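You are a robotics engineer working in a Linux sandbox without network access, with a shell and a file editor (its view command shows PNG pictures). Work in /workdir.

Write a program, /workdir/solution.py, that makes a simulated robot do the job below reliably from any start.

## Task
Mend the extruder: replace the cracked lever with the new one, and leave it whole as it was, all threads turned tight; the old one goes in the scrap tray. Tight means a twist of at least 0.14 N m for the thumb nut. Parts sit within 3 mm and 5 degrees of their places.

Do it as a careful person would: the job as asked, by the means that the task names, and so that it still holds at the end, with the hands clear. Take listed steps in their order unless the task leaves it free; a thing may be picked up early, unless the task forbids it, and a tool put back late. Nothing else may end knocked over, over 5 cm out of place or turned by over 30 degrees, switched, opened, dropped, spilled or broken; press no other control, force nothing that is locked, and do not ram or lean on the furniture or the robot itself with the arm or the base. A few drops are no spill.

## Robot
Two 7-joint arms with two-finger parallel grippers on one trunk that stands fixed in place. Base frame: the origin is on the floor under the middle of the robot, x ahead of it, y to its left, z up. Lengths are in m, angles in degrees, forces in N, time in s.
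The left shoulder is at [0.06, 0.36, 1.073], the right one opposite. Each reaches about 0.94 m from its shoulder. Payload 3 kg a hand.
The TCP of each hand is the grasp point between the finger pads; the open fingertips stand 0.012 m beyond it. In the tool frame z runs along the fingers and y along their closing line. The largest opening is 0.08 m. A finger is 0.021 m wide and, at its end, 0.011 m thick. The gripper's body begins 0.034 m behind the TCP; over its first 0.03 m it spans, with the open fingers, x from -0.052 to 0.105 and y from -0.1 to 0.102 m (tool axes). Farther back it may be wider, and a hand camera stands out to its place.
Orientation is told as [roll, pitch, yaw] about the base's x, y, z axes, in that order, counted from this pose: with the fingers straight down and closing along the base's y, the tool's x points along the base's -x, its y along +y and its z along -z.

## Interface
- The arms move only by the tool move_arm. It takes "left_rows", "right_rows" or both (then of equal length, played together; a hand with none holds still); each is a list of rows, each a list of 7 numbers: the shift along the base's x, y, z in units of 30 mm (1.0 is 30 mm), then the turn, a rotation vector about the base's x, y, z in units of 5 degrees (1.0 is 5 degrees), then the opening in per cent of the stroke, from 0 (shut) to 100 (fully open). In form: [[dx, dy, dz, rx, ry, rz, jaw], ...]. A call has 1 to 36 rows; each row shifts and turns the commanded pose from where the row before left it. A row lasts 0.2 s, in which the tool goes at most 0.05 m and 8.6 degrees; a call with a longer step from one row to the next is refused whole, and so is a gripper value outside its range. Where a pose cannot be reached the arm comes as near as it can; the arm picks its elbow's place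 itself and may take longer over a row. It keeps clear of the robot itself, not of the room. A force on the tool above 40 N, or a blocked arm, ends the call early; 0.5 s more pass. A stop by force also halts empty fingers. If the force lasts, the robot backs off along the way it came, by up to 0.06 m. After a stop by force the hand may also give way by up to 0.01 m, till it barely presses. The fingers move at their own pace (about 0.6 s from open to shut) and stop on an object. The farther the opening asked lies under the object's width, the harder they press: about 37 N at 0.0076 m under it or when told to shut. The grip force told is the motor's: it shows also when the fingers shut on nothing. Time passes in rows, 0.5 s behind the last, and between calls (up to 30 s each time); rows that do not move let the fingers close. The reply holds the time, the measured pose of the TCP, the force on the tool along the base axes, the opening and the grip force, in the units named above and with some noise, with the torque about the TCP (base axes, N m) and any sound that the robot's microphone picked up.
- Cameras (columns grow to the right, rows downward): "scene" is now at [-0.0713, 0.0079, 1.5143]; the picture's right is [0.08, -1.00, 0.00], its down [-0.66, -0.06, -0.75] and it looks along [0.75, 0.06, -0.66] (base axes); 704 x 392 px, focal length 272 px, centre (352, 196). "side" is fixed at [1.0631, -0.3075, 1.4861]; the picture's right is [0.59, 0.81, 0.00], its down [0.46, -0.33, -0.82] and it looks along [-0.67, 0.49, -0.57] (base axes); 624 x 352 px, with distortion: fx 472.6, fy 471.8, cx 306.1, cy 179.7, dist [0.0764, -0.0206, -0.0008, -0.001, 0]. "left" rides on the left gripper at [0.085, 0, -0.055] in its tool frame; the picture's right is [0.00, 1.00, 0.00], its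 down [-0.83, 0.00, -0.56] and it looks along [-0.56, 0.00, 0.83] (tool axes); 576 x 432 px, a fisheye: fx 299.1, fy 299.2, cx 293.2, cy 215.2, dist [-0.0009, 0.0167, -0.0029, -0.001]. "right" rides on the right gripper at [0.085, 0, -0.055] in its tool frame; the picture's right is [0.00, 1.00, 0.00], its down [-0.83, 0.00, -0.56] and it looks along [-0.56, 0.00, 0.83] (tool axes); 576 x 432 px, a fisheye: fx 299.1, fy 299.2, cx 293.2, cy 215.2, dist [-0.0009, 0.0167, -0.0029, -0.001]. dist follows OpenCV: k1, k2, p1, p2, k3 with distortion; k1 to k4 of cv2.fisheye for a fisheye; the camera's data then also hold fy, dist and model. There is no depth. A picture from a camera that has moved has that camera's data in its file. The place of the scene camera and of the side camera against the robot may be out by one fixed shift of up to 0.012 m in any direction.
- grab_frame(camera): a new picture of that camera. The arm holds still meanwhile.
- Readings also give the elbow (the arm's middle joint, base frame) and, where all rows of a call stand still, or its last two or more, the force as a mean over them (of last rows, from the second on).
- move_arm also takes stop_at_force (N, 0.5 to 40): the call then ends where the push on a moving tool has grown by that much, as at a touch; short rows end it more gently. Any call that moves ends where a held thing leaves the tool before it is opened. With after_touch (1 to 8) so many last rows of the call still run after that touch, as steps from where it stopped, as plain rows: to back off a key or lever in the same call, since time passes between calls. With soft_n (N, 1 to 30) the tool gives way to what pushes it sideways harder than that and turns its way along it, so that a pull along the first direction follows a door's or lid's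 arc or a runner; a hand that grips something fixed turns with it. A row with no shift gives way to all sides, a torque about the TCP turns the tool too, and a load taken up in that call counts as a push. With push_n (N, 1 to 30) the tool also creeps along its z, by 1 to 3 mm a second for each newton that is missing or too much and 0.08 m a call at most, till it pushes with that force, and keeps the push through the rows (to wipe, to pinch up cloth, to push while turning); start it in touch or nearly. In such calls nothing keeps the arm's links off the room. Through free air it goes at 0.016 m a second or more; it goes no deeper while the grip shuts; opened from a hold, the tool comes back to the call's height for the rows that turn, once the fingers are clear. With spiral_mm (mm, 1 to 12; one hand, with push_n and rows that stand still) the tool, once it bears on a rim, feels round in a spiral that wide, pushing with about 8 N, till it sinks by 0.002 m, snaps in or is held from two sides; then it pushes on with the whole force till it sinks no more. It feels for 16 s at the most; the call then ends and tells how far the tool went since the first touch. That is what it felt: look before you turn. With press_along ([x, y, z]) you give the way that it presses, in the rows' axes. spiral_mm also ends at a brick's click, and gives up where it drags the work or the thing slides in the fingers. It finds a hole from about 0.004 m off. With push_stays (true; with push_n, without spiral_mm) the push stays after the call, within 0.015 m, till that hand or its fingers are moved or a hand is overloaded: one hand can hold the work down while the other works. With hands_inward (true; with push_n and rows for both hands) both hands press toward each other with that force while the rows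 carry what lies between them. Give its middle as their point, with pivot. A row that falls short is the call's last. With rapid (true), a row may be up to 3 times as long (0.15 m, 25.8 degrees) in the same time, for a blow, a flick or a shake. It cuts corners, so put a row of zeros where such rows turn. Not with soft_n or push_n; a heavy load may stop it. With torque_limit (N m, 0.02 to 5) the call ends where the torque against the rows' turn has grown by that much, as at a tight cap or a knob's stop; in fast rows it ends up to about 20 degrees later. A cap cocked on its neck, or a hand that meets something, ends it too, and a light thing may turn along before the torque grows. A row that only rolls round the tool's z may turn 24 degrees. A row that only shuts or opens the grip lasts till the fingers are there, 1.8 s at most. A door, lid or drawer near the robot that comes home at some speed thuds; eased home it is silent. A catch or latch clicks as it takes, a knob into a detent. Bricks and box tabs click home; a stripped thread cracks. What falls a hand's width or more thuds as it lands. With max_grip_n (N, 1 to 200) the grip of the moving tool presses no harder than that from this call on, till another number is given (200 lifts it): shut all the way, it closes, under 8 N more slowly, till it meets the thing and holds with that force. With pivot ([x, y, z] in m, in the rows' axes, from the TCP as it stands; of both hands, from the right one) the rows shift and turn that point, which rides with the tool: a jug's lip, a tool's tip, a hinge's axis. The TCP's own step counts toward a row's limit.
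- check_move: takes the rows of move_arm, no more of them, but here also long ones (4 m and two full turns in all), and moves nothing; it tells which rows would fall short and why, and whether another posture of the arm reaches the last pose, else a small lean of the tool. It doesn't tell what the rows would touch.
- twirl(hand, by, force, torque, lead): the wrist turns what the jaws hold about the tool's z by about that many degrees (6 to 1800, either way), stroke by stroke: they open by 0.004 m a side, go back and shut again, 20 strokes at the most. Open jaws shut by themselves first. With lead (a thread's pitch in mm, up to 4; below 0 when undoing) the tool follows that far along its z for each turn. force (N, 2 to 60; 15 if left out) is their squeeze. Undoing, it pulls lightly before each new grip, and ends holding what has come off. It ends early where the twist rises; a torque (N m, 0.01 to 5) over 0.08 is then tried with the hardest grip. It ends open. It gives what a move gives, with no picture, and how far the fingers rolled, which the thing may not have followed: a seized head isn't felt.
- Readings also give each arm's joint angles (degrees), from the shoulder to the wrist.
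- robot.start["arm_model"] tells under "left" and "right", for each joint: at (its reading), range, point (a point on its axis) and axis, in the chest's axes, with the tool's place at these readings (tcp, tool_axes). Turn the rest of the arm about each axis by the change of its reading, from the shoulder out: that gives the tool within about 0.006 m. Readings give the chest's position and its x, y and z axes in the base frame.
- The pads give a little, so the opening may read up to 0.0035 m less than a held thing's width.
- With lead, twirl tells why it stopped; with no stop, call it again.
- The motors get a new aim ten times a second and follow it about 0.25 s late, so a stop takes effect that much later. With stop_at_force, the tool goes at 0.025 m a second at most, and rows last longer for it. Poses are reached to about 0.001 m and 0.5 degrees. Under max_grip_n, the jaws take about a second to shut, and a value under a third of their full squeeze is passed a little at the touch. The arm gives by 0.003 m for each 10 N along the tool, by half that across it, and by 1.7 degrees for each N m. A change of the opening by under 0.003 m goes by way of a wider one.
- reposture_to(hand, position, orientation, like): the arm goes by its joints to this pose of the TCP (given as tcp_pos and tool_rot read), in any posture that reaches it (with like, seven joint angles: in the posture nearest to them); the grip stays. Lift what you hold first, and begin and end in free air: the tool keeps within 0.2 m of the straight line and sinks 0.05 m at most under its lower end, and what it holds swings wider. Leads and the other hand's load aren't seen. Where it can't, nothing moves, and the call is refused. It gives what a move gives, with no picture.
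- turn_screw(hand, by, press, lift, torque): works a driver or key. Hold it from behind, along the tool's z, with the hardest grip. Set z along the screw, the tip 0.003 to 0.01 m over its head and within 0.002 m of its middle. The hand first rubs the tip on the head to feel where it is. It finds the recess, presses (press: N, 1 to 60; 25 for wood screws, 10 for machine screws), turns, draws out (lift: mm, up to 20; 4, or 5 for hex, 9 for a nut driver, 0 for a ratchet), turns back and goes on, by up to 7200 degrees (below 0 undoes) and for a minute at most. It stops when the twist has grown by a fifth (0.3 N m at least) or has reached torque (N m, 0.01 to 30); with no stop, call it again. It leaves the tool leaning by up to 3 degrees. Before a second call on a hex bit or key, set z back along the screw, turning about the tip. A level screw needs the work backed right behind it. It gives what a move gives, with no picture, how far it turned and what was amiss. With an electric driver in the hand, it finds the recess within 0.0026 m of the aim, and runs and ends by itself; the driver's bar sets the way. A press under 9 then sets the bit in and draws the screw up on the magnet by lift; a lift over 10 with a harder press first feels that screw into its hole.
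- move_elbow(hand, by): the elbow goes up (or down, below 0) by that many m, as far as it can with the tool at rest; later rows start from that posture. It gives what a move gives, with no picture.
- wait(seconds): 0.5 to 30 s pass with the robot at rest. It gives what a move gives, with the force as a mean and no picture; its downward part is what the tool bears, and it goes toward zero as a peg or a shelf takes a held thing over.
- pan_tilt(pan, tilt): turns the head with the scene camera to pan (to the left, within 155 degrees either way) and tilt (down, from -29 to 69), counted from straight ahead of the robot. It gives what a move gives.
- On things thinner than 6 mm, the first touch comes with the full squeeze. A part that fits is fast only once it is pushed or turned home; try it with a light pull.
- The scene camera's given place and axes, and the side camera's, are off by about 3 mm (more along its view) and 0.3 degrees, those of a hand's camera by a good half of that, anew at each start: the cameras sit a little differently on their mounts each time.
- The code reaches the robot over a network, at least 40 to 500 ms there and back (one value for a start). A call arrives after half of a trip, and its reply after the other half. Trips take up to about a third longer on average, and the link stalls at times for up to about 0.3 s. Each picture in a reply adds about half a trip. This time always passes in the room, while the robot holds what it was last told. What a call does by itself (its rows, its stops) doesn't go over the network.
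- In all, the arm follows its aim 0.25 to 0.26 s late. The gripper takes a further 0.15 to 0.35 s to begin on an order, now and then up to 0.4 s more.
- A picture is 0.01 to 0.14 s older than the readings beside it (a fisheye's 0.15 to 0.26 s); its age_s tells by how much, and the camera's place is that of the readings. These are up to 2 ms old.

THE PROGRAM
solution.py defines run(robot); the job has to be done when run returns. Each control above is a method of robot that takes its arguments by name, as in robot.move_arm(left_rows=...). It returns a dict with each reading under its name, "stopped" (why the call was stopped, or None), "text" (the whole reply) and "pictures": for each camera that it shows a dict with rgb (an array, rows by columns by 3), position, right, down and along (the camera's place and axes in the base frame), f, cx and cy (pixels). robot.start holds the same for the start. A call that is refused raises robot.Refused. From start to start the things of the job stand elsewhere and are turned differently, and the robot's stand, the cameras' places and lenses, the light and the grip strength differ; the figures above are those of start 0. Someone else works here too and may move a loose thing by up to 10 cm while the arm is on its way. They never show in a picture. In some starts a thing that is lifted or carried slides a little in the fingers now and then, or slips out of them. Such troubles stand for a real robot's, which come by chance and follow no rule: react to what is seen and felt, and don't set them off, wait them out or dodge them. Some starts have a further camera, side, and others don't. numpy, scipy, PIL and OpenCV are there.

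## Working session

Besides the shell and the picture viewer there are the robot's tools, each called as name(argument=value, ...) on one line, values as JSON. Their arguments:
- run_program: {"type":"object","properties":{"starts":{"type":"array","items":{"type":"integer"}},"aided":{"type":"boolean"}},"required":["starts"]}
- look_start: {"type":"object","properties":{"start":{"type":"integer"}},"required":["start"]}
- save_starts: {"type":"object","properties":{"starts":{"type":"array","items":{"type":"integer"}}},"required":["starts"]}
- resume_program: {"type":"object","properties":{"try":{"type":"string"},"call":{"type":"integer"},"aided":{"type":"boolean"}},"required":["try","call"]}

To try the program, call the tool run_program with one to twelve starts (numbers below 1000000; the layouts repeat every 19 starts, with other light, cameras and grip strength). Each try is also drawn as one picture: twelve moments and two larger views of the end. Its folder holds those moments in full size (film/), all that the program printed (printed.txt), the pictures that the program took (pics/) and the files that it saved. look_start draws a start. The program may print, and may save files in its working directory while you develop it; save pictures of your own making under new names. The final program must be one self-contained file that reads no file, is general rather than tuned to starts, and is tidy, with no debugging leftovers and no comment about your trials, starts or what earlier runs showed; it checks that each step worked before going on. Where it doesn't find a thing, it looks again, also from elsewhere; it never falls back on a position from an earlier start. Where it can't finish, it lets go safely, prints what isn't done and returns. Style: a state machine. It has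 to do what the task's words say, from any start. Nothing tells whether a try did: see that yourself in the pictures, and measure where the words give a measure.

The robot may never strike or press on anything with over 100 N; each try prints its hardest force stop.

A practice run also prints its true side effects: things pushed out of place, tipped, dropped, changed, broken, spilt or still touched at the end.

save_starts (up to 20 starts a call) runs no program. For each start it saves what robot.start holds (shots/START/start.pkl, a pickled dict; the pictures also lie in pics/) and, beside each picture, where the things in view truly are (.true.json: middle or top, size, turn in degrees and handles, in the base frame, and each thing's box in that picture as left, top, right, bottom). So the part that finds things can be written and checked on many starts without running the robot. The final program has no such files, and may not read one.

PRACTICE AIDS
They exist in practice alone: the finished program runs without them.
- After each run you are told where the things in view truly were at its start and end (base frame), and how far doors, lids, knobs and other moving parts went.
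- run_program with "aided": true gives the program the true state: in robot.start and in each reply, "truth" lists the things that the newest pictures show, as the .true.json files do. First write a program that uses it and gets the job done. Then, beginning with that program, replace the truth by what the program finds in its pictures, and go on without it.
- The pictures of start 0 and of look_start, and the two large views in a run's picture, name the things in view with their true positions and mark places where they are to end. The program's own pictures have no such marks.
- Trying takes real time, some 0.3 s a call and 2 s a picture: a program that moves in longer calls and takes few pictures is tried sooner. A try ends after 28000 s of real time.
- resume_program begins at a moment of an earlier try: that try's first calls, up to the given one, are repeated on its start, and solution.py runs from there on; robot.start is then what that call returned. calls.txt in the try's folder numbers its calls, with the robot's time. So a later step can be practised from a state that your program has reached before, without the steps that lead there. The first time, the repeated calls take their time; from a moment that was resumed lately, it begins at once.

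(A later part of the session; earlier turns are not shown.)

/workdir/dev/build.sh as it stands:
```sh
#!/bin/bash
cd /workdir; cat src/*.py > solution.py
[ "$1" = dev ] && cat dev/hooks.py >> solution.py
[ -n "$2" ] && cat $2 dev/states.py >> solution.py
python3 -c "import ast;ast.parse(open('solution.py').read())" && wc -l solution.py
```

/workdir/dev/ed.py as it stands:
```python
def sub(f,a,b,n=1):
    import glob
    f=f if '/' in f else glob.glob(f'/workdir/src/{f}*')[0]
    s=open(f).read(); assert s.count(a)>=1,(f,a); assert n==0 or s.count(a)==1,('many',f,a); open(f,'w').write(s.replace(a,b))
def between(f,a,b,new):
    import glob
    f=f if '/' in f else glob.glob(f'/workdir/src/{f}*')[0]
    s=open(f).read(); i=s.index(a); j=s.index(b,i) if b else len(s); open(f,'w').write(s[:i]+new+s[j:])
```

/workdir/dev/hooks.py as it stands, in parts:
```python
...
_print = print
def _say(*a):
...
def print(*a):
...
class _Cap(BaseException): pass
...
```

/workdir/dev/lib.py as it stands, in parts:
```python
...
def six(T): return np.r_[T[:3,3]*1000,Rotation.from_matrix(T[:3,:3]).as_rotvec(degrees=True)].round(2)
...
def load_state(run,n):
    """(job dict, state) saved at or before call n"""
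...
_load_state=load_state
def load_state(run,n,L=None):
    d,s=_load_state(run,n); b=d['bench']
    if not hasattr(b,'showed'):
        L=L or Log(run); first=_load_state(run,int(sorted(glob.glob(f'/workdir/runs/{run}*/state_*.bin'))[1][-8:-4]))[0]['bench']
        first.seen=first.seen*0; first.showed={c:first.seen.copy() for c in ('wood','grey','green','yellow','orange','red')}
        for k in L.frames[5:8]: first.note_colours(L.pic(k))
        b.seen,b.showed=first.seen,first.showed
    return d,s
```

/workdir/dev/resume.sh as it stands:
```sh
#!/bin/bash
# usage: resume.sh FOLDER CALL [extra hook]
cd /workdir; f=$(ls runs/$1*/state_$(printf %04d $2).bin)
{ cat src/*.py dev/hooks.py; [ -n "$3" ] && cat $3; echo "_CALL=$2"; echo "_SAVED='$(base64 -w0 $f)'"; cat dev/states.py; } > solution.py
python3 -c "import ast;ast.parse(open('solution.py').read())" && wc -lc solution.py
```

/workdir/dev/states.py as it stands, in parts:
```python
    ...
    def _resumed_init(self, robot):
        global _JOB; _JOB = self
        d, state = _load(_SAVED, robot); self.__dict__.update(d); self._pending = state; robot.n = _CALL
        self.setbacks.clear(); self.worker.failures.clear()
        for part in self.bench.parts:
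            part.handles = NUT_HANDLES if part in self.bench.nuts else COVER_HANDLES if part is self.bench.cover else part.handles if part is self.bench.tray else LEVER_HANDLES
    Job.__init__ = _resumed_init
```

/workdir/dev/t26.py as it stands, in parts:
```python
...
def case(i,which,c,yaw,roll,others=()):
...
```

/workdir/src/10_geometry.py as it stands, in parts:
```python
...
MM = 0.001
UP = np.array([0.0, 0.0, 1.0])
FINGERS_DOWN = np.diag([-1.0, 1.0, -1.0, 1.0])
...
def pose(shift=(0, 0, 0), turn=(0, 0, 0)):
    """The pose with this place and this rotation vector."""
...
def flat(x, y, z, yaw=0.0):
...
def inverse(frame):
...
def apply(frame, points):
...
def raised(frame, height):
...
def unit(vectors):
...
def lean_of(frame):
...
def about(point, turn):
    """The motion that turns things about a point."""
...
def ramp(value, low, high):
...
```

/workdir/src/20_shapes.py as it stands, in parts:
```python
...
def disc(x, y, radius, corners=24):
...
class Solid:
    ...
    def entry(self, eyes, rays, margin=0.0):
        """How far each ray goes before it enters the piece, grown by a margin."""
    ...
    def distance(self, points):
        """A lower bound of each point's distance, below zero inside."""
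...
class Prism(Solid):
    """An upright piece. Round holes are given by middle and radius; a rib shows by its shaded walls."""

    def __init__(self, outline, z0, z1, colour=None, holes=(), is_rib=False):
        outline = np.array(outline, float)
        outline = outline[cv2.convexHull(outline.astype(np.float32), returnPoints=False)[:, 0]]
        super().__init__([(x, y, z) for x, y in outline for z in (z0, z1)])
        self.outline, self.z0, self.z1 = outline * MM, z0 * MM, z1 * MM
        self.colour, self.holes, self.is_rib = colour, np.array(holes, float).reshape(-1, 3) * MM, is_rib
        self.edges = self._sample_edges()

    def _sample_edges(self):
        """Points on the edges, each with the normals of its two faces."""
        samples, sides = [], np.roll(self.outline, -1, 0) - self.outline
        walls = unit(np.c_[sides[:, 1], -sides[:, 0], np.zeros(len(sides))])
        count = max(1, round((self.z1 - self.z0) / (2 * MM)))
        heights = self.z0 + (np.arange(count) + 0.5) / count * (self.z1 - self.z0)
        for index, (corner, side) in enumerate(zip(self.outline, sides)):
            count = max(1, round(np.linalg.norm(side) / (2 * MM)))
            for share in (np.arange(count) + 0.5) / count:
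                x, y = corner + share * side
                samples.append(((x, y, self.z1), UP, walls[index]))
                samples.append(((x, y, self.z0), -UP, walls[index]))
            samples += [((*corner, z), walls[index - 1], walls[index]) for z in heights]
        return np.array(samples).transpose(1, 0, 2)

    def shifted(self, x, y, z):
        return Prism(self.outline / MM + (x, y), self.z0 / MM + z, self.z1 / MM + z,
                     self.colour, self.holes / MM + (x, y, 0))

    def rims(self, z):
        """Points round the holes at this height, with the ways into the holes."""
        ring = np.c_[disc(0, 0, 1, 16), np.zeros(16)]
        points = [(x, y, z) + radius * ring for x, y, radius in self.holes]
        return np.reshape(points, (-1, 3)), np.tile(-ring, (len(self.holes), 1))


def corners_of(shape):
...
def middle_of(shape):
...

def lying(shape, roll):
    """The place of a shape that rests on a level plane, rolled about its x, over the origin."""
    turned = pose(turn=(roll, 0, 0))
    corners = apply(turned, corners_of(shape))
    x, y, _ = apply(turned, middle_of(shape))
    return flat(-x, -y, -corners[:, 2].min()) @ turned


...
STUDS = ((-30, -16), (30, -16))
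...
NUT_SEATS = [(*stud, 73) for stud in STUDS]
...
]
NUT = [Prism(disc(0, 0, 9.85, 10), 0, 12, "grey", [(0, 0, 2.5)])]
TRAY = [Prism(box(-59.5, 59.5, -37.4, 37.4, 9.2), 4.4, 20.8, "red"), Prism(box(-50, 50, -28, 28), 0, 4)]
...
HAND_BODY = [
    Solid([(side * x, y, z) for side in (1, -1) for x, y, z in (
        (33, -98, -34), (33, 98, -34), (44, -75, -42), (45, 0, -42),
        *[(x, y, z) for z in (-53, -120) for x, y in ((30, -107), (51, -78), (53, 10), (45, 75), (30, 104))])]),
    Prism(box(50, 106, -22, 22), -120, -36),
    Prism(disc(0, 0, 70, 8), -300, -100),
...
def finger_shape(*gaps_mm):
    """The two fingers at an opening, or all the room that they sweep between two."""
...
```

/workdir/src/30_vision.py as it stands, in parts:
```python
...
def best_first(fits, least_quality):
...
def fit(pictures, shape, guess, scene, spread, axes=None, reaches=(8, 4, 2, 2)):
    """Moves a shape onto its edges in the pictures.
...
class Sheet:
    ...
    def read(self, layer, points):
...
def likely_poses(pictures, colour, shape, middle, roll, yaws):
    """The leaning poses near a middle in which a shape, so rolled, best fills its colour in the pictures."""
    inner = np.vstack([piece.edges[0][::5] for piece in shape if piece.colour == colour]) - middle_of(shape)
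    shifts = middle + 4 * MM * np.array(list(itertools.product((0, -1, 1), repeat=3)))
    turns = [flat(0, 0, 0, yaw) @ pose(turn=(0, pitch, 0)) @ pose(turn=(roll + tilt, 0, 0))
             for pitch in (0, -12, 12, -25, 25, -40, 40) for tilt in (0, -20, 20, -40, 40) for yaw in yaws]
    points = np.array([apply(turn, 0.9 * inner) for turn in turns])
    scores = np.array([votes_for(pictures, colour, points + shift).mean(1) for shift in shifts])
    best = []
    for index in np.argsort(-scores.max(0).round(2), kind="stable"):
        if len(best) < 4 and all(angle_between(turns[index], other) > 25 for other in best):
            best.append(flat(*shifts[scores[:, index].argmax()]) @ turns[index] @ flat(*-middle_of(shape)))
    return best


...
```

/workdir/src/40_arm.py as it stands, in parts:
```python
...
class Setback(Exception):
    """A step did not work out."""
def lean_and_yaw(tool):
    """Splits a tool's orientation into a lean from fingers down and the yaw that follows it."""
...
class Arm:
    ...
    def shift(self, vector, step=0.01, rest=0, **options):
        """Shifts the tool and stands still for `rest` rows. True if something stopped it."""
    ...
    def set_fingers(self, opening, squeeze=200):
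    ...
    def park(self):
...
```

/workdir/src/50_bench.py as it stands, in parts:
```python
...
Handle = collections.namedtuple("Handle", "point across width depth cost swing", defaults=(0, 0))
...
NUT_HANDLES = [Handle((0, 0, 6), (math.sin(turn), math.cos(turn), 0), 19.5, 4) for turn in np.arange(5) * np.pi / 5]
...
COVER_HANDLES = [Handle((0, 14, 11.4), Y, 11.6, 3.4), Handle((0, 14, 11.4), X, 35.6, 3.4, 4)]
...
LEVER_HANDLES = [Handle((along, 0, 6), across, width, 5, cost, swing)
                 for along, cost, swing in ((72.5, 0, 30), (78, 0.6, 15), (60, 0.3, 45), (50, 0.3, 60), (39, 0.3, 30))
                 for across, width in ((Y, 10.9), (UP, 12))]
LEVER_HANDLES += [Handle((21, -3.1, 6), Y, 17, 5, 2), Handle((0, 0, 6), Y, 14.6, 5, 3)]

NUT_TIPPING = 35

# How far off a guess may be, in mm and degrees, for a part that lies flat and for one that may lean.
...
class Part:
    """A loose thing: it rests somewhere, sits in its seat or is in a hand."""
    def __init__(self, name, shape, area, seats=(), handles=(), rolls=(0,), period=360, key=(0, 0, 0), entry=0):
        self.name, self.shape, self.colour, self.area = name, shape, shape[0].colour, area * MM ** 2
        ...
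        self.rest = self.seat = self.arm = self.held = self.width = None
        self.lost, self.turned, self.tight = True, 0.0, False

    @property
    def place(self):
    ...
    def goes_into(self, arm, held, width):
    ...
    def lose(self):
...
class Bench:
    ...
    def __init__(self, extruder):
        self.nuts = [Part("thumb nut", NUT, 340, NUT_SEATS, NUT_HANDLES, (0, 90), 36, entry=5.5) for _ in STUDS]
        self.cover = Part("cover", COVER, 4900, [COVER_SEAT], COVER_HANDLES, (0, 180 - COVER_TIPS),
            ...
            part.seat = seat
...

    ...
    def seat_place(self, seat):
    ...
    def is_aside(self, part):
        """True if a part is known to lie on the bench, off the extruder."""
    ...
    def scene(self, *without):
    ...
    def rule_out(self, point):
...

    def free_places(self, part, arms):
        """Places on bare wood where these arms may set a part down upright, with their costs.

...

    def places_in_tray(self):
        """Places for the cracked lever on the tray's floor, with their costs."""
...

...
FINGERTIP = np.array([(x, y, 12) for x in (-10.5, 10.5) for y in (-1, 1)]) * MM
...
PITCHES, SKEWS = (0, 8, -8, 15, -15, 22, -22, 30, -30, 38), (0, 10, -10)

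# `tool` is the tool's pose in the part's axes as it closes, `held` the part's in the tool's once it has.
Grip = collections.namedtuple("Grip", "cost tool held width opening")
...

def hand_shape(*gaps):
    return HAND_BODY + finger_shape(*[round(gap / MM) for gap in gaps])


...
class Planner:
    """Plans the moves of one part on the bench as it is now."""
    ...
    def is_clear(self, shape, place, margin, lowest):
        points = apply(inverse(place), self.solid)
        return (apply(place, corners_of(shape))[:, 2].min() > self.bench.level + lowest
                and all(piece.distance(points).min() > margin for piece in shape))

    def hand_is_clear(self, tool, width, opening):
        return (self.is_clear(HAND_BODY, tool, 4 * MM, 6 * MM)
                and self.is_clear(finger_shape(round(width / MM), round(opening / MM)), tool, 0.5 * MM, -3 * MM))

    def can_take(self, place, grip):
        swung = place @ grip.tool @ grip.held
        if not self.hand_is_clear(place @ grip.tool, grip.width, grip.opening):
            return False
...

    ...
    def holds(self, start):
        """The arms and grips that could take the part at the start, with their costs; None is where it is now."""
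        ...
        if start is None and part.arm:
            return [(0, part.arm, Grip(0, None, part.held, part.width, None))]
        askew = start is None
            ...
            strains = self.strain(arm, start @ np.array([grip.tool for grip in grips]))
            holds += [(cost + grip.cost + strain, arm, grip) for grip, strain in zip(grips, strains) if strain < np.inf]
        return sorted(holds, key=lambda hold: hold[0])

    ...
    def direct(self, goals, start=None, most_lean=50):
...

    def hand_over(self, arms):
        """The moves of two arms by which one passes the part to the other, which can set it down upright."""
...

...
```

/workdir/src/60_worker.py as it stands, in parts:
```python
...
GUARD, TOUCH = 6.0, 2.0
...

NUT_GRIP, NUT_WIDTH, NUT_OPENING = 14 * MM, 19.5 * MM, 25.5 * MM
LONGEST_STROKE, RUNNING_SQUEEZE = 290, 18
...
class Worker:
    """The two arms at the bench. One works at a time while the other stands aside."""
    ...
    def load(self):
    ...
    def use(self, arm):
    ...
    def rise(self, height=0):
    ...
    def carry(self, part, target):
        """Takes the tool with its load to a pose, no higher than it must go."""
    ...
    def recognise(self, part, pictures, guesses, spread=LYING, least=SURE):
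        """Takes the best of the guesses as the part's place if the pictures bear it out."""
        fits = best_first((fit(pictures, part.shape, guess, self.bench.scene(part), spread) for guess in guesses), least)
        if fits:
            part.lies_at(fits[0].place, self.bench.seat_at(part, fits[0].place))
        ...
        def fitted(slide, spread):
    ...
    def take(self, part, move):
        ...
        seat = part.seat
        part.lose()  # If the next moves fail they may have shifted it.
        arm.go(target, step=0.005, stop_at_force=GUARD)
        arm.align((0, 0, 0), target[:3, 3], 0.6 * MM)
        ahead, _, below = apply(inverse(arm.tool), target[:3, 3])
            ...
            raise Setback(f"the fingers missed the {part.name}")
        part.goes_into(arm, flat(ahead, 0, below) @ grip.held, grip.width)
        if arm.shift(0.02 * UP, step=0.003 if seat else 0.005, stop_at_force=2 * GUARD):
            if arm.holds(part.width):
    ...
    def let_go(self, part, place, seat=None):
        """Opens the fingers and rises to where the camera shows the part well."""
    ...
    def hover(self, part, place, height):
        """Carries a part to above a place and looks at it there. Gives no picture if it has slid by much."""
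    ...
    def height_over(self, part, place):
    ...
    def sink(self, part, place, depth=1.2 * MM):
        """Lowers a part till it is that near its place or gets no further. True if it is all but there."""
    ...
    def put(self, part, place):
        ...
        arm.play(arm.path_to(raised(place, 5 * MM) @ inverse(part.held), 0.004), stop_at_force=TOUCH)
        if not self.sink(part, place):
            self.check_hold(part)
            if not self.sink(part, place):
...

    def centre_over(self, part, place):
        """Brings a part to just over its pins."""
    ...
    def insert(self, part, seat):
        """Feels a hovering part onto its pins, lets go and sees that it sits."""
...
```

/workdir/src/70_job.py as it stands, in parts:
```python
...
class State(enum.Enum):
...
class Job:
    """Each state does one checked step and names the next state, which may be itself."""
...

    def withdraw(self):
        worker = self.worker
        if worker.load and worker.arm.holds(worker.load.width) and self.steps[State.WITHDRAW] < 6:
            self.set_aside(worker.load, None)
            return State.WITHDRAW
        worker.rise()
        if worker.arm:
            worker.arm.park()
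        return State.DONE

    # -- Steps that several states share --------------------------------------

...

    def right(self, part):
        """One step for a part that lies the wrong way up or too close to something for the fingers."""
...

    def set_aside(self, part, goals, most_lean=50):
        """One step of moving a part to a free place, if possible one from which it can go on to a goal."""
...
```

```bash
cd /workdir && python3 dev/t8.py > v/t8_before.txt 2>&1; python3 - <<'E'
exec(open('dev/ed.py').read())
# --- shapes
sub('20','''    """An upright piece. Round holes are given by middle and radius; a rib shows by its shaded walls."""

    def __init__(self, outline, z0, z1, colour=None, holes=(), is_rib=False):''','''    """An upright piece. A rib shows by its shaded walls.

    Round holes are given by middle and radius. The top face and its holes are smaller by `inset`.
    """

    def __init__(self, outline, z0, z1, colour=None, holes=(), inset=0.0, is_rib=False):''')
sub('20','''        self.outline, self.z0, self.z1 = outline * MM, z0 * MM, z1 * MM
''','''        self.outline, self.z0, self.z1, self.inset = outline * MM, z0 * MM, z1 * MM, inset * MM
''')
sub('20','samples.append(((x, y, self.z1), UP, walls[index]))','samples.append(((x, y, self.z1) - self.inset * walls[index], UP, walls[index]))')
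sub('20','self.colour, self.holes / MM + (x, y, 0))','self.colour, self.holes / MM + (x, y, 0), self.inset / MM)')
sub('20','''        """Points round the holes at this height, with the ways into the holes."""
        ring = np.c_[disc(0, 0, 1, 16), np.zeros(16)]
        points = [(x, y, z) + radius * ring for x, y, radius in self.holes]''','''        """Points round the holes in the end at this height, with the ways into the holes."""
        ring = np.c_[disc(0, 0, 1, 16), np.zeros(16)]
        points = [(x, y, z) + (radius - self.inset * (z > self.z0)) * ring for x, y, radius in self.holes]''')
sub('20','''def lying(shape, roll):
    """The place of a shape that rests on a level plane, rolled about its x, over the origin."""
    turned = pose(turn=(roll, 0, 0))
    corners = apply(turned, corners_of(shape))
    x, y, _ = apply(turned, middle_of(shape))
    return flat(-x, -y, -corners[:, 2].min()) @ turned
''','''def standing(shape, turned):
    """The place of a shape, so turned, that touches a level plane over the origin."""
    x, y, _ = apply(turned, middle_of(shape))
    return flat(-x, -y, -apply(turned, corners_of(shape))[:, 2].min()) @ turned


def lying(shape, roll):
    return standing(shape, pose(turn=(roll, 0, 0)))
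''')
sub('20','NUT = [Prism(disc(0, 0, 9.85, 10), 0, 12, "grey", [(0, 0, 2.5)])]','NUT = [Prism(disc(0, 0, 10.5, 10), 0, 12, "grey", [(0, 0, 3.05)], inset=0.6)]\nNUT_TURNED_OVER = about(middle_of(NUT), (0, 180, 0))')
sub('30','for pitch in (0, -12, 12, -25, 25, -40, 40) for tilt in (0, -20, 20, -40, 40) for yaw in yaws]','for pitch in (0, -12, 12, -25, 25, -40, 40, -55, 55, -70, 70)\n             for tilt in (0, -20, 20, -40, 40) for yaw in yaws]')

# --- bench
sub('50','LEVER_HANDLES += [Handle((21, -3.1, 6), Y, 17, 5, 2), Handle((0, 0, 6), Y, 14.6, 5, 3)]','LEVER_HANDLES += [Handle((21, -3.1, 6), Y, 17, 5, 2), Handle((0, 0, 6), Y, 14.6, 5, 3), Handle((0, 0, 6), UP, 12, 5, 3)]')
sub('50','NUT_TIPPING = 35\n','''# A nut that is set down on its rim, so rolled, tips upright or at least off its top.
NUT_TIPPINGS = (35, -35, 110, -110)
''')
sub('50','''        self.lost, self.turned, self.tight = True, 0.0, False
''','''        self.lost, self.turned, self.tight, self.mishaps = True, 0.0, False, collections.Counter()
''')
sub('50','''        self.nuts = [Part("thumb nut", NUT, 340, NUT_SEATS, NUT_HANDLES, (0, 90), 36, entry=5.5) for _ in STUDS]''','''        self.nuts = [Part("thumb nut", NUT, 340, NUT_SEATS, NUT_HANDLES, (0, 180, 90, -90), 36, entry=5.5)
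                     for _ in STUDS]''')
between('50','    def free_places(self, part, arms):','    def places_in_tray','''    def free_places(self, part, arms, postures=None):
        """Places on bare wood where these arms may set a part down, with their costs; upright ones are best."""
        if postures is None:
            postures = [lying(part.shape, roll) for roll in (0, *NUT_TIPPINGS * (part in self.nuts))]
        clearance = self.clearance(part)
        spots = self.map.point(*np.indices(clearance.shape)[:, ::4, ::4].reshape(2, -1))
        away = np.linalg.norm((spots - self.extruder[:3, 3])[:, :2], axis=1)
        stretch = np.min([np.linalg.norm((spots - arm.shoulder)[:, :2], axis=1) for arm in arms], 0)
        places = []
        for yaw, posture in itertools.product(range(0, 360, 30), postures):
            posture = flat(0, 0, 0, yaw) @ posture
            outline = apply(posture, np.vstack([piece.edges[0][::9] for piece in part.shape]))
            room = self.map.read(clearance, spots[:, None] + np.vstack([outline, outline / 2])).min(1)
            costs = 10 * away + 4 * ramp(-room, -0.045, -0.012) + 5 * ramp(stretch, 0.7, 0.86) + lean_of(posture) / 5
            places += [(costs[index], flat(*spots[index, :2], self.level) @ posture)
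                       for index in np.nonzero((room > 0.012) & (away > 0.08))[0]]
        places.sort(key=lambda entry: entry[0])
        return places[:400] + places[400::5]

''')
between('50','# `tool` is the tool','def hand_shape','''# The fingertips go at least and at most this far beyond a handle's middle.
LEAST_DEPTH, MOST_DEPTH = 1 * MM, 10 * MM

# `tool` is the tool's pose in the part's axes as it closes, `held` the part's in the tool's once it has.
Grip = collections.namedtuple("Grip", "cost tool held width opening handle", defaults=(None, None))
Move = collections.namedtuple("Move", "arm grip place")


@functools.lru_cache(maxsize=16)
def grips_of(part, up, askew):
    """The ways to take a part in whose axes this way is up."""
    grips, up = [], unit(np.array(up))
    for (number, handle), side in itertools.product(enumerate(part.handles), (1, -1)):
        across, point = side * np.array(handle.across), np.array(handle.point) * MM
        if abs(across @ up) > 0.72 or any(0 < piece.entry(point, up[None])[0] < np.inf for piece in part.shape):
            continue
        along, face = unit(across * (across @ up) - up), unit(UP - across * across[2]) * np.sign(up[2])
        floors = [(up, ((point - corners_of(part.shape)) @ up).max() - 0.5 * MM),
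                  (face, handle.depth * MM) if face @ up > 0.75 else (-along, MOST_DEPTH)]
        square = np.eye(4)
        square[:3] = np.c_[np.cross(across, along), across, along, point]
        askews = itertools.product(SKEWS, range(-handle.swing, handle.swing + 1, 15))
        for (skew, swing), pitch in itertools.product(askews if askew and handle.swing else [(0, 0)], PITCHES):
            swung, pitched = about(point, skew * square[:3, 0] + swing * up) @ square, pose(turn=(0, pitch, 0))
            slant = math.radians(abs(swing))
            opening = (handle.width + 21 * math.sin(slant)) / math.cos(slant) + 11 + abs(skew) / 3
            tips = apply(pitched, FINGERTIP * (1, opening / 2 + 13.5, 1))
            ahead = min(((tips @ swung[:3, :3].T @ normal).min() + depth) / -(normal @ swung[:3, 2])
                        for normal, depth in floors)
            tool = flat(0, 0, max(ahead, LEAST_DEPTH - tips[:, 2].max())) @ pitched
            camera_at_tail = part.handles is LEVER_HANDLES and square[0, 0] > 0
            cost = handle.cost + 10 * abs(across @ up) + 0.5 * camera_at_tail
            cost += 0.8 * (abs(pitch) / 15) ** 1.2 + abs(skew) / 2 + abs(swing) / 10
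            grips.append(Grip(cost, swung @ tool, inverse(square @ tool), handle.width * MM, opening * MM, number))
    return grips


''')
sub('50','''    def hand_is_clear(self, tool, width, opening):
        return (self.is_clear(HAND_BODY, tool, 4 * MM, 6 * MM)
                and self.is_clear(finger_shape(round(width / MM), round(opening / MM)), tool, 0.5 * MM, -3 * MM))''','''    def hand_is_clear(self, tool, width, opening, lowest=-3 * MM):
        return (self.is_clear(HAND_BODY, tool, 4 * MM, 6 * MM)
                and self.is_clear(finger_shape(round(width / MM), round(opening / MM)), tool, 0.5 * MM, lowest))''')
sub('50','if not self.hand_is_clear(place @ grip.tool, grip.width, grip.opening):','if not self.hand_is_clear(place @ grip.tool, grip.width, grip.opening, -0.7 * MM):')
sub('50','''        points = apply(inverse(place), self.solid)
        return (apply(place, corners_of(shape))[:, 2].min() > self.bench.level + lowest
                and all(piece.distance(points).min() > margin for piece in shape))''','''        if apply(place, corners_of(shape))[:, 2].min() < self.bench.level + lowest:
            return False
        points = apply(inverse(place), self.solid)
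        return all(piece.distance(points).min() > margin for piece in shape)''')
sub('50','Grip(0, None, part.held, part.width, None))]','Grip(0, None, part.held, part.width))]')
sub('50','''            holds += [(cost + grip.cost + strain, arm, grip) for grip, strain in zip(grips, strains) if strain < np.inf]''','''            holds += [(cost + grip.cost + strain + 2 * part.mishaps[grip.handle], arm, grip)
                      for grip, strain in zip(grips, strains) if strain < np.inf]''')
sub('50','''    def hand_over(self, arms):''','''    def as_held(self):
        """The best move that brings the load or the fingertips down on bare wood with the hand upright."""
        part = self.part
        posture = standing(part.shape, FINGERS_DOWN @ part.held)
        sunk = -apply(posture @ inverse(part.held), FINGERTIP)[:, 2].min()
        return self.direct(self.bench.free_places(part, [part.arm], [raised(posture, max(sunk, 0))]))[1]

    def hand_over(self, arms):''')

# --- worker
sub('60','''        fits = best_first((fit(pictures, part.shape, guess, self.bench.scene(part), spread) for guess in guesses), least)
        if fits:''','''        def fitted(guess):
            ways_up = [guess, guess @ NUT_TURNED_OVER] if part in self.bench.nuts else [guess]
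            return max((fit(pictures, part.shape, place, self.bench.scene(part), spread) for place in ways_up),
                       key=lambda entry: entry.quality + UPRIGHT_BONUS * entry.place[2, 2])

        fits = best_first(map(fitted, guesses), least)
        if fits:''')
sub('60','NUT_GRIP, NUT_WIDTH, NUT_OPENING','''# A nut looks nearly the same either way up; it is taken for upside down only if that fits clearly better.
UPRIGHT_BONUS = 0.07

NUT_GRIP, NUT_WIDTH, NUT_OPENING''')
sub('60','''        part.lose()  # If the next moves fail they may have shifted it.
''','''        part.lose()  # If the next moves fail they may have shifted it.
        part.mishaps[grip.handle] += 1
''')
sub('60','''        part.goes_into(arm, flat(ahead, 0, below) @ grip.held, grip.width)
''','''        part.mishaps[grip.handle] -= 1
        part.goes_into(arm, flat(ahead, 0, below) @ grip.held, grip.width)
''')
sub('60','''            if not self.sink(part, place):
                self.bench.rule_out(part.centre)''','''            if not self.sink(part, place) and self.height_over(part, place) > 7 * MM:
                self.bench.rule_out(part.centre)''')
sub('60','''    def centre_over(self, part, place):''','''    def lay_down(self, part, place):
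        """Lowers the load till something touches and lets go, however it then lies."""
        self.carry(part, raised(place, 0.025) @ inverse(part.held))
        self.arm.shift(-0.04 * UP, step=1.2 * MM, stop_at_force=TOUCH)
        self.let_go(part, part.place)
        part.lose()

    def centre_over(self, part, place):''')

# --- job
between('70','    def withdraw(self):','    # -- Steps that','''    def withdraw(self):
        worker = self.worker
        if worker.load and worker.arm.holds(worker.load.width):
            self.lay_down(worker.load)
        worker.rise()
        if worker.arm:
            worker.arm.park()
        return State.DONE

''')
between('70','    def right(self, part):','    def set_aside','''    def lay_down(self, part):
        move = self.planner(part).as_held()
        if not move:
            raise Setback(f"there is no room for the {part.name}")
        self.worker.lay_down(part, move.place)

    def right(self, part):
        """One step for a part that is the wrong way up or too close to something for the fingers."""
        worker, planner = self.worker, self.planner(part)
        give, take = planner.hand_over(worker.arms) or (None, None)
        if part.arm and not give:
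            self.lay_down(part)
        elif part.arm:
            if worker.hover(part, give.place, 0):
                worker.hand_over(part, take)
        elif give:
            worker.use(take.arm)
            worker.take(part, give)
        else:
            drag = None if part.seat else planner.drag()
            if not drag:
                raise Setback(f"there is no way to move the {part.name}")
            worker.drag(part, *drag)

''')
sub('/workdir/dev/states.py',"        for part in self.bench.parts:\n","        for part in self.bench.parts:\n            part.mishaps = collections.Counter()\n            if part in self.bench.nuts: part.rolls = (0, 180, 90, -90)\n")
sub('/workdir/dev/lib.py',"    d,s=_load_state(run,n); b=d['bench']\n","    d,s=_load_state(run,n); b=d['bench']\n    for part in b.parts:\n        part.mishaps=collections.Counter()\n        if part in b.nuts: part.rolls=(0,180,90,-90)\n")
E
python3 dev/t8.py > v/t8_after.txt 2>&1; paste <(grep -v "nut\|cover" v/t8_before.txt | cut -c1-88| awk '{printf "%-88s\n",$0}') <(grep -v "nut\|cover" v/t8_after.txt | cut -c1-88) | sed 's/  */ /g' | cut -c1-190 | head -70
```

```text
start 0 	start 0
 cracked lever 0.4 left at [72. 0. 13.] lean [0. 0. 0.] yaw 0 -> [97. 65.] 3 4.1s 	 cracked lever 0.4 left at [72. 0. 13.] lean [0. 0. 0.] yaw 0 -> [97. 65.] 3 5.7s
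 new lever 0.3 left at [72. 0. 13.] lean [0. 0. 0.] yaw 0 -> [-20. 15.] 0 4.5s 	 new lever 0.3 left at [72. 0. 13.] lean [0. 0. 0.] yaw 0 -> [-20. 15.] 0 6.2s
start 1 	start 1
 cracked lever 0.7 left at [72. 0. 13.] lean [0. 0. 0.] yaw 0 -> [ 39. 128.] 7 2.8s 	 cracked lever 0.7 left at [72. 0. 13.] lean [0. 0. 0.] yaw 0 -> [ 39. 128.] 7 4.4s
 new lever 0.6 left at [74. 0. 14.] lean [0. 8. 0.] yaw 0 -> [-20. 15.] 0 3.1s 	 new lever 0.6 left at [72. 0. 14.] lean [0. 8. 0.] yaw 0 -> [-20. 15.] 0 4.9s
start 2 	start 2
 cracked lever 1.0 right at [74. 0. 14.] lean [ 0. -8. 0.] yaw 180 -> [ 61. 105.] -	 cracked lever 1.4 right at [72. 0. 13.] lean [0. 0. 0.] yaw 180 -> [53. 92.] -22 3.
 new lever 1.1 left at [71. 0. 14.] lean [ 0. -8. 0.] yaw 0 -> [-20. 15.] 0 2.2s 	 new lever 1.1 left at [72. 0. 14.] lean [ 0. -8. 0.] yaw 0 -> [-20. 15.] 0 4.7s
start 3 	start 3
 cracked lever 0.3 left at [72. 0. 13.] lean [0. 0. 0.] yaw 0 -> [92. 39.] 35 1.6s 	 cracked lever 0.3 left at [72. 0. 13.] lean [0. 0. 0.] yaw 0 -> [92. 39.] 35 3.5s
 new lever 0.2 left at [72. 0. 13.] lean [0. 0. 0.] yaw 0 -> [-20. 15.] 0 2.1s 	 new lever 0.2 left at [72. 0. 13.] lean [0. 0. 0.] yaw 0 -> [-20. 15.] 0 4.1s
start 4 	start 4
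 cracked lever 0.6 right at [72. 0. 13.] lean [0. 0. 0.] yaw 180 -> [ 43. 124.] -1 2	 cracked lever 0.6 right at [72. 0. 13.] lean [0. 0. 0.] yaw 180 -> [ 43. 124.] -1 4
 new lever 3.9 left at [74. 1. 14.] lean [0. 8. 0.] yaw 30 -> [-20. 15.] 0 3.5s 	 new lever 3.9 left at [72. 0. 14.] lean [0. 8. 0.] yaw 30 -> [-20. 15.] 0 5.5s
start 5 	start 5
 cracked lever 1.2 right at [72. 0. 13.] lean [0. 0. 0.] yaw 180 -> [ 43. 133.] -7 7	 cracked lever 1.2 right at [72. 0. 13.] lean [0. 0. 0.] yaw 180 -> [ 43. 133.] -7 7
 new lever NONE 9.1s 	 new lever NONE 8.9s
 via 12.5 left at [ 4. 0. 16.] lean [ 0. 22. 0.] yaw 0 -> [166. -35.] 165 12.6s 	 via 12.9 left at [ 0. 0. 16.] lean [ 0. 22. 0.] yaw 0 -> [-189. -45.] -15 15.7s
start 6 	start 6
 cracked lever 0.6 right at [72. 0. 13.] lean [0. 0. 0.] yaw 180 -> [31. 83.] -3 2.7	 cracked lever 0.6 right at [72. 0. 13.] lean [0. 0. 0.] yaw 180 -> [31. 83.] -3 3.1
 new lever 0.5 left at [72. 0. 13.] lean [0. 0. 0.] yaw 0 -> [-20. 15.] 0 3.2s 	 new lever 0.5 left at [72. 0. 13.] lean [0. 0. 0.] yaw 0 -> [-20. 15.] 0 3.5s
start 7 	start 7
 cracked lever 0.2 left at [72. 0. 13.] lean [0. 0. 0.] yaw 0 -> [107. 44.] -54 1.6	 cracked lever 0.2 left at [72. 0. 13.] lean [0. 0. 0.] yaw 0 -> [107. 44.] -54 2.3
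 new lever 0.5 left at [72. 0. 13.] lean [0. 0. 0.] yaw 0 -> [-20. 15.] 0 1.9s 	 new lever 0.5 left at [72. 0. 13.] lean [0. 0. 0.] yaw 0 -> [-20. 15.] 0 2.7s
start 8 	start 8
 cracked lever 0.4 left at [72. 0. 13.] lean [0. 0. 0.] yaw 0 -> [97. 66.] 3 2.4s 	 cracked lever 0.4 left at [72. 0. 13.] lean [0. 0. 0.] yaw 0 -> [97. 66.] 3 3.2s
 new lever NONE 11.7s 	 new lever NONE 11.3s
 via 5.3 right at [39. 0. 13.] lean [0. 0. 0.] yaw 0 -> [145. -8.] -75 13.3s 	 via 5.3 left at [39. 0. 13.] lean [0. 0. 0.] yaw 0 -> [172. -71.] 105 13.2s
start 9 	start 9
 cracked lever 0.5 left at [72. 0. 13.] lean [0. 0. 0.] yaw 0 -> [41. 97.] -8 3.1s 	 cracked lever 0.5 left at [72. 0. 13.] lean [0. 0. 0.] yaw 0 -> [41. 97.] -8 2.9s
 new lever 9.3 left at [57. -5. 21.] lean [ 10. -17. 0.] yaw 29 -> [-20. 15.] 0 5.	 new lever 12.0 right at [73. -2. 20.] lean [-10. 32. 0.] yaw -153 -> [-20. 15.] 
 via 7.7 left at [35. -1. 16.] lean [ 0. -22. 0.] yaw 15 -> [152. -70.] 75 8.0s 	 via 7.7 left at [39. 0. 16.] lean [ 0. -22. 0.] yaw 15 -> [152. -70.] 75 8.8s
start 10 	start 10
 cracked lever 1.1 right at [72. 0. 13.] lean [0. 0. 0.] yaw 180 -> [ 11. 100.] 7 5.	 cracked lever 1.1 right at [72. 0. 13.] lean [0. 0. 0.] yaw 180 -> [ 11. 100.] 7 6.
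 new lever 1.2 left at [71. 0. 14.] lean [ 0. -8. 0.] yaw 0 -> [-20. 15.] 0 5.6s 	 new lever 1.2 left at [72. 0. 14.] lean [ 0. -8. 0.] yaw 0 -> [-20. 15.] 0 7.3s
start 11 	start 11
 cracked lever 0.2 left at [72. 0. 13.] lean [0. 0. 0.] yaw 0 -> [ 91. -10.] 38 2.7s	 cracked lever 0.2 left at [72. 0. 13.] lean [0. 0. 0.] yaw 0 -> [ 91. -10.] 38 4.2s
 new lever 4.2 left at [76. 1. 16.] lean [-0. 22. 0.] yaw 15 -> [-20. 15.] 0 3.6s 	 new lever 3.9 left at [72. 0. 16.] lean [-0. 22. 0.] yaw 15 -> [-20. 15.] 0 5.3s
 via 8.1 left at [76. 1. 16.] lean [-0. 22. 0.] yaw 15 -> [-201. 85.] -45 10.8s	start 12
start 12 	 cracked lever 0.5 left at [72. 0. 13.] lean [0. 0. 0.] yaw 0 -> [ 90. 120.] -4 3.9s
 cracked lever 0.5 left at [72. 0. 13.] lean [0. 0. 0.] yaw 0 -> [ 90. 120.] -4 2.1s	 new lever 1.4 left at [72. 0. 13.] lean [0. 0. 0.] yaw 0 -> [-20. 15.] 0 4.6s
 new lever 1.4 left at [72. 0. 13.] lean [0. 0. 0.] yaw 0 -> [-20. 15.] 0 2.7s 	start 13
start 13 	 cracked lever 1.0 right at [72. 0. 13.] lean [0. 0. 0.] yaw 180 -> [94. 73.] 62 6.6
 cracked lever 1.0 right at [72. 0. 13.] lean [0. 0. 0.] yaw 180 -> [94. 73.] 62 4.5	 new lever 2.0 left at [72. 0. 16.] lean [ 0. 22. 0.] yaw 0 -> [-20. 15.] 0 7.2s
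 new lever 1.5 left at [75. 0. 15.] lean [ 0. 15. 0.] yaw 0 -> [-20. 15.] 0 5.0s 	start 14
start 14 	 cracked lever 0.5 left at [72. 0. 13.] lean [0. 0. 0.] yaw 0 -> [ 55. 108.] 18 3.9s
 cracked lever 0.5 left at [72. 0. 13.] lean [0. 0. 0.] yaw 0 -> [ 55. 108.] 18 2.6s	 new lever 0.4 left at [72. 0. 13.] lean [0. 0. 0.] yaw 0 -> [-20. 15.] 0 4.4s
 new lever 0.4 left at [72. 0. 13.] lean [0. 0. 0.] yaw 0 -> [-20. 15.] 0 3.1s 	start 15
start 15 	 cracked lever 0.5 left at [72. 0. 13.] lean [0. 0. 0.] yaw 0 -> [109. 82.] 133 3.1
 cracked lever 0.5 left at [72. 0. 13.] lean [0. 0. 0.] yaw 0 -> [109. 82.] 133 2.1	 new lever 0.1 left at [72. 0. 13.] lean [0. 0. 0.] yaw 0 -> [-20. 15.] 0 3.5s
 new lever 0.1 left at [72. 0. 13.] lean [0. 0. 0.] yaw 0 -> [-20. 15.] 0 2.6s 	start 16
start 16 	 cracked lever 0.9 right at [72. 0. 13.] lean [0. 0. 0.] yaw 180 -> [ 99. 100.] 7 4.
 cracked lever 0.9 right at [72. 0. 13.] lean [0. 0. 0.] yaw 180 -> [ 99. 100.] 7 3.	 new lever 1.7 right at [72. 0. 13.] lean [0. 0. 0.] yaw 0 -> [-20. 15.] 0 5.4s
 new lever 1.7 right at [72. 0. 13.] lean [0. 0. 0.] yaw 0 -> [-20. 15.] 0 4.6s 	start 17
start 17 	 cracked lever 0.6 right at [72. 0. 13.] lean [0. 0. 0.] yaw 180 -> [84. 71.] 11 4.0
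 cracked lever 0.6 right at [72. 0. 13.] lean [0. 0. 0.] yaw 180 -> [84. 71.] 11 3.6	 new lever 4.9 right at [78. 0. 15.] lean [-0. 15. 0.] yaw 15 -> [-20. 15.] 0 5.1s
 new lever 4.9 right at [80. 1. 15.] lean [-0. 15. 0.] yaw 15 -> [-20. 15.] 0 5.0s	 via 6.1 right at [72. 0. 16.] lean [-0. 22. 0.] yaw 15 -> [105. -17.] -45 6.4s
 via 5.3 right at [79. 0. 17.] lean [ 0. 30. 0.] yaw 0 -> [105. -17.] -45 6.8s 	start 18
start 18 	 cracked lever 0.2 left at [72. 0. 13.] lean [0. 0. 0.] yaw 0 -> [ 45. 103.] 4 3.3s
 cracked lever 0.2 left at [72. 0. 13.] lean [0. 0. 0.] yaw 0 -> [ 45. 103.] 4 2.5s 	 new lever 1.5 left at [72. 0. 16.] lean [ 0. -22. 0.] yaw 0 -> [-20. 15.] 0 4.1
 new lever 1.5 left at [68. 0. 16.] lean [ 0. -22. 0.] yaw 0 -> [-20. 15.] 0 3.2	
```

```bash
cd /workdir && cat >> dev/t26.py <<'E'
case(8,'nut',(.524,.015,.906),93,180); case(9,'nut',(.681,.182,.906),1,180); case(9,'nut',(.681,.182,.910),31,-90); case(6,'nut',(.656,.064,.906),1,180)
E
python3 dev/t26.py; cat > dev/t30.py <<'E'
import sys; sys.path.insert(0,'dev')
exec(open('dev/lib.py').read())
import time
def gs(g): T=inverse(g.held); return f'h{g.handle} {(T[:3,3]*1000).round()} z{T[:3,2].round(2)}'
for a in sys.argv[1:]:
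    run,n,which=a.split(':'); d,s=load_state(run,int(n)); b=d['bench']; w=d['worker']
    part=dict(n0=b.nuts[0],n1=b.nuts[1],cover=b.cover,old=b.old_lever,new=b.new_lever)[which]
    part.handles=NUT_HANDLES if part in b.nuts else COVER_HANDLES if part is b.cover else LEVER_HANDLES
    print(a,part.lost,six(part.place),lean_of(part.place).__round__())
    P=Planner(b,part,{a:0 for a in w.arms}); t=time.time()
    for name,goals in (('goal',b.places_in_tray() if which=='old' else [(0,b.seat_place(part.seats[0]))]),('free',b.free_places(part,w.arms))):
        c,m=P.direct(goals); print('  ',name,m and (round(c,1),m.arm.side,gs(m.grip),lean_and_yaw(part.place@m.grip.tool),round(lean_of(m.place))),'%.1fs'%(time.time()-t))
    if not m:
        h=P.hand_over(w.arms)
        for m in h or (): T=m.place@inverse(m.grip.held); print('     ',m.arm.side,gs(m.grip),'at',T[:3,3],'z',T[:3,2].round(2))
E
python3 dev/t30.py 022_start67:280:cover 022_start68:280:cover 022_start46:185:old 022_start48:219:new 022_start48:339:new
```

```text
3 cover 163.4
  direct None 0.7s
  hand over 0.5s
      left [22.  1. -2.] z[ 0.37 -0.26  0.89] x[-0.9 -0.1  0.4] at [0.679 0.129 1.024] z [ 0.   -0.86 -0.52] [63.18  0.54]
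      right [-22.   0.  16.] z[ 0.62  0.   -0.79] x[0.8 0.  0.6] at [0.671 0.105 1.064] z [ 0.    0.86 -0.52] [-109.86    0.61]
6 cover 170
  direct None 0.6s
  hand over 0.4s
      right [ 0.  0. -8.] z[0.37 0.   0.93] x[ 0.9  0.  -0.4] at [0.679 0.074 1.089] z [ 0.    0.87 -0.5 ] [-94.29   0.6 ]
      left [22.  0. 16.] z[ 0.62  0.   -0.79] x[0.8 0.  0.6] at [0.679 0.095 1.064] z [-0.   -0.87 -0.5 ] [-100.95    0.55]
10 cover 212
  direct None 0.3s
  hand over 0.3s
  drag 0.8s ('right', array([ 0.725, -0.02 ,  0.946]), (array([0., 0., 0.]), 90.0), array([-0.03,  0.  ,  0.  ]))
9 cover 163.4
  direct None 0.4s
  hand over 0.4s
      right [-22.   1.  -2.] z[-0.37 -0.26  0.89] x[ 0.9 -0.1  0.4] at [0.715 0.116 1.024] z [ 0.    0.86 -0.52] [72.48  0.64]
      left [22.  0. 16.] z[-0.62  0.   -0.79] x[-0.8  0.   0.6] at [0.707 0.14  1.064] z [ 0.   -0.86 -0.52] [-120.08    0.57]
8 nut 90
  direct (np.float64(26.7), 'right', '[ 3. 10.  6.] z[-0.31 -0.95  0.  ] x[ 0.  0. -1.]', 110) 1.3s
7 old -90
  direct None 4.5s
  hand over 4.5s
  drag 1.0s ('left', array([0.586, 0.063, 0.935]), (array([-0., 25.,  0.]), -120.00000000000004), array([-0.026,  0.015,  0.   ]))
9 new -90
  direct None 3.2s
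  hand over 2.0s
      left [ 73. -13.   6.] z[-0.37  0.93  0.  ] x[-0.9 -0.4  0. ] at [0.512 0.036 1.057] z [ 0.25 -0.68 -0.69] [-166.99    0.38]
      right [ 0.  0. 14.] z[ 0.14  0.   -0.99] x[-1.   0.  -0.1] at [0.583 0.019 1.041] z [-0.25  0.68 -0.69] [-168.81    0.55]
9 new 180
  direct None 3.9s
  hand over 0.4s
      left [73.  0. -4.] z[-0.37  0.    0.93] x[0.9 0.  0.4] at [0.651 0.169 1.1  ] z [-0.3  -0.81 -0.5 ] [66.46  0.59]
      right [39.  0. 17.] z[-0.62  0.   -0.79] x[-0.8  0.   0.6] at [0.646 0.154 1.064] z [ 0.3   0.81 -0.5 ] [-76.67   0.58]
8 nut 180
  direct None 2.3s
  hand over 1.4s
  drag 0.3s ('left', array([0.524, 0.015, 0.928]), (array([0., 0., 0.]), -120.00000000000004), array([0.015, 0.026, 0.   ]))
9 nut 180
  direct (np.float64(27.2), 'left', '[ 0. -0. -5.] z[0.   0.37 0.93] x[ 0.  -0.9  0.4]', 110) 1.0s
9 nut -90
  direct (np.float64(11.6), 'left', '[ 0. -5.  6.] z[ 0.    0.97 -0.26] x[0.  0.3 1. ]', 35) 0.7s
6 nut 180
  direct (np.float64(27.6), 'left', '[ 0. -0. -5.] z[0.   0.37 0.93] x[ 0.  -0.9  0.4]', 110) 1.1s
022_start67:280:cover False [ 671.86   35.13  962.5    20.47  -19.97 -131.3 ] 23
   goal (np.float64(7.1), 'left', 'h1 [ 0. 18. 21.] z[ 0.   -0.11 -0.99]', (array([  8.533, -14.59 ,   0.   ]), -42.94403358673419), 0) 0.3s
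   free (np.float64(10.6), 'right', 'h1 [ 0. 18. 22.] z[ 0.   -0.36 -0.93]', (array([-8.44, -0.3 ,  0.  ]), 138.16870226762435), 0) 0.4s
022_start68:280:cover False [ 687.54  -65.02  913.99   60.66 -161.37  -23.64] 163
   goal None 0.3s
   free None 0.5s
022_start46:185:old False [ 694.67   70.89  960.44   13.26  -70.41 -135.76] 54
   goal None 8.6s
   free None 19.4s
      right h1 [73. 11.  6.] z[-0.07 -1.    0.  ] at [ 0.576 -0.123  1.041] z [-0.25  0.67 -0.7 ]
      left h11 [ 0.  0. 16.] z[ 0.37  0.   -0.93] at [ 0.623 -0.066  1.055] z [ 0.25 -0.67 -0.7 ]
022_start48:219:new False [820.69  50.17 912.43  97.52 151.27   0.  ] 180
   goal None 1.8s
   free None 2.9s
      left h0 [72.  0. -5.] z[-0.5   0.    0.87] at [ 0.508 -0.045  1.098] z [ 0.3  -0.81 -0.5 ]
      right h8 [39.  0. 17.] z[-0.5   0.   -0.87] at [ 0.515 -0.065  1.064] z [-0.3   0.81 -0.5 ]
022_start48:339:new False [618.37 -35.73 903.45  77.3   20.96  40.54] 78
   goal None 3.5s
   free None 6.3s
```

```bash
cd /workdir && ls runs/022_start47/state_04[0-1]* runs/022_start47/state_03[5-9]*; ls runs/022_start64/state_029* runs/022_start67/state_028* runs/022_start68/state_02[78]* runs/022_start46/state_018*; dev/resume.sh 022_start47 $(ls runs/022_start47/state_040* | head -1 | sed 's/.*state_0*\([0-9]*\).bin/\1/')
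```

```text
runs/022_start47/state_0355.bin
runs/022_start47/state_0364.bin
runs/022_start47/state_0374.bin
runs/022_start47/state_0404.bin
runs/022_start47/state_0414.bin
runs/022_start46/state_0185.bin
runs/022_start64/state_0291.bin
runs/022_start64/state_0299.bin
runs/022_start67/state_0280.bin
runs/022_start67/state_0287.bin
runs/022_start67/state_0288.bin
runs/022_start68/state_0280.bin
  2138 140676 solution.py
```

resume_program(try="022_start47", call=404)

```text
start 47: the program ran to its end; ended at 1218 s after 259 calls; force stops 4, the hardest at 52 N; side effects: none; picture: runs/024_start47/film.png
truly, at the start (base frame, m): new lever middle [0.58, 0.118, 0.906], turned -108.0 degrees; extruder cover middle [0.631, 0.048, 0.975], turned -135.0 degrees; drive gear middle [0.628, 0.051, 0.96], turned -135.0 degrees; thumb nut middle [0.641, 0.081, 0.979], turned -135.0 degrees; thumb nut middle [0.598, 0.038, 0.979], turned -135.0 degrees; cracked lever middle [0.627, 0.026, 0.96], turned -135.0 degrees; scrap tray top [0.639, -0.075, 0.904], turned -143.0 degrees; cleaning cloth middle [0.76, -0.226, 0.901]; glass cleaner bottle middle [0.856, -0.389, 1.012], turned 65.0 degrees; scrap tray middle [0.639, -0.075, 0.911], turned -143.0 degrees; printed cube middle [0.838, -0.11, 0.91], turned 50.0 degrees; printed cube middle [0.795, -0.067, 0.91], turned 13.0 degrees; printed block middle [0.919, -0.283, 0.917], turned -135.0 degrees; printed knob middle [0.902, -0.159, 0.913], turned 87.0 degrees; wing nut middle [0.979, -0.472, 1.117], turned -128.0 degrees; sanding block middle [0.863, -0.042, 0.915], turned -55.0 degrees
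truly, at the end (base frame, m): new lever middle [0.594, -0.012, 0.933], turned -137.0 degrees; extruder cover middle [0.719, 0.144, 0.908], turned -134.0 degrees; drive gear middle [0.628, 0.051, 0.961], turned -106.0 degrees; thumb nut middle [0.598, 0.038, 0.979], turned -44.0 degrees; thumb nut middle [0.705, 0.164, 0.912], turned -33.0 degrees; cracked lever middle [0.64, -0.071, 0.91], turned -143.0 degrees; scrap tray top [0.639, -0.075, 0.904], turned -143.0 degrees
Setback (inspect the work): the cover is not seen in its seat
Setback (inspect the work): the cover is not seen in its seat
Setback (inspect the work): the cover is not seen in its seat
Setback (inspect the work): the right camera does not show the extruder clearly
Setback (inspect the work): the right camera does not show the extruder clearly
Setback (inspect the work): the right camera does not show the extruder clearly
Setback (inspect the work): the right camera does not show the extruder clearly
Setback (inspect the work): the cover is not seen in its seat
Setback (inspect the work): the cover is not seen in its seat
Setback (inspect the work): the cover is not seen in its seat
Setback (inspect the work): the cover is not seen in its seat
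Setback (inspect the work): the right camera does not show the extruder clearly
Not done: inspect the work
```

```bash
cd /workdir && cat > dev/gym_nut.py <<'E'

# ===== practice-only: tumbles a nut again and again =====
import random as _random
_job_init = Job.__init__
def _init(self, robot):
    global _JOB; _JOB = self; _job_init(self, robot); _random.seed(str(robot.start['left_tcp_pos']) + str(robot.start['pictures']['left']['rgb'].sum()))
Job.__init__ = _init
_count, _undo, _thread = [0], Job.undo_nuts, Worker.start_thread
def _undo_one(self):
    if any(self.bench.is_aside(n) for n in self.bench.nuts): return State.FIT_NUTS
    return _undo(self)
Job.undo_nuts = _undo_one
def _tumble(self, nut, seat):
    if _count[0] >= 4: return _thread(self, nut, seat)
    _count[0] += 1; arm = self.arm
    places = self.bench.free_places(nut, [arm])[:300]
    for _ in range(200):
        p = _random.choice(places)[1]
        T = flat(*p[:2, 3], self.bench.level + _random.uniform(0.05, 0.08), _random.uniform(0, 360)) @ FINGERS_DOWN @ pose(turn=(0, _random.uniform(-58, -40), 0))
        if arm.strain(T) < 1.5 and Planner(self.bench, nut, {}).hand_is_clear(T, 0.02, 0.03): break
    self.carry(nut, T); _print(f'DROP #{self.arm.robot.n + 1}'); _say('DROP')
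    arm.set_fingers(0.026); arm.set_fingers(0); raise Setback('inj')
Worker.start_thread = _tumble
Job.inspect = lambda self: State.WITHDRAW
_put = Worker.put
def _put_told(self, part, place):
    _put(self, part, place)
    if lean_of(place) > 5: _print(f'  tipped #{self.arm.robot.n} {lean_of(place):.0f} ->', 'lost' if part.lost else f'{lean_of(part.place):.0f}')
Worker.put = _put_told
_hunt = Worker.hunt
def _hunt_once(self, part):
    try: _hunt(self, part)
    except Setback as e:
        if 'nowhere' in str(e): _print('NOT FOUND', part.name); raise _Cap()
        raise
    uv = apply(inverse(self.bench.extruder) @ part.place, part.middle) * 1000
    _print(f'  found #{self.arm.robot.n} uv {uv.round()} lean {lean_of(part.place):.0f}', part.seat or '')
Worker.hunt = _hunt_once
E
dev/build.sh dev dev/gym_nut.py
```

```text
2174 solution.py
```

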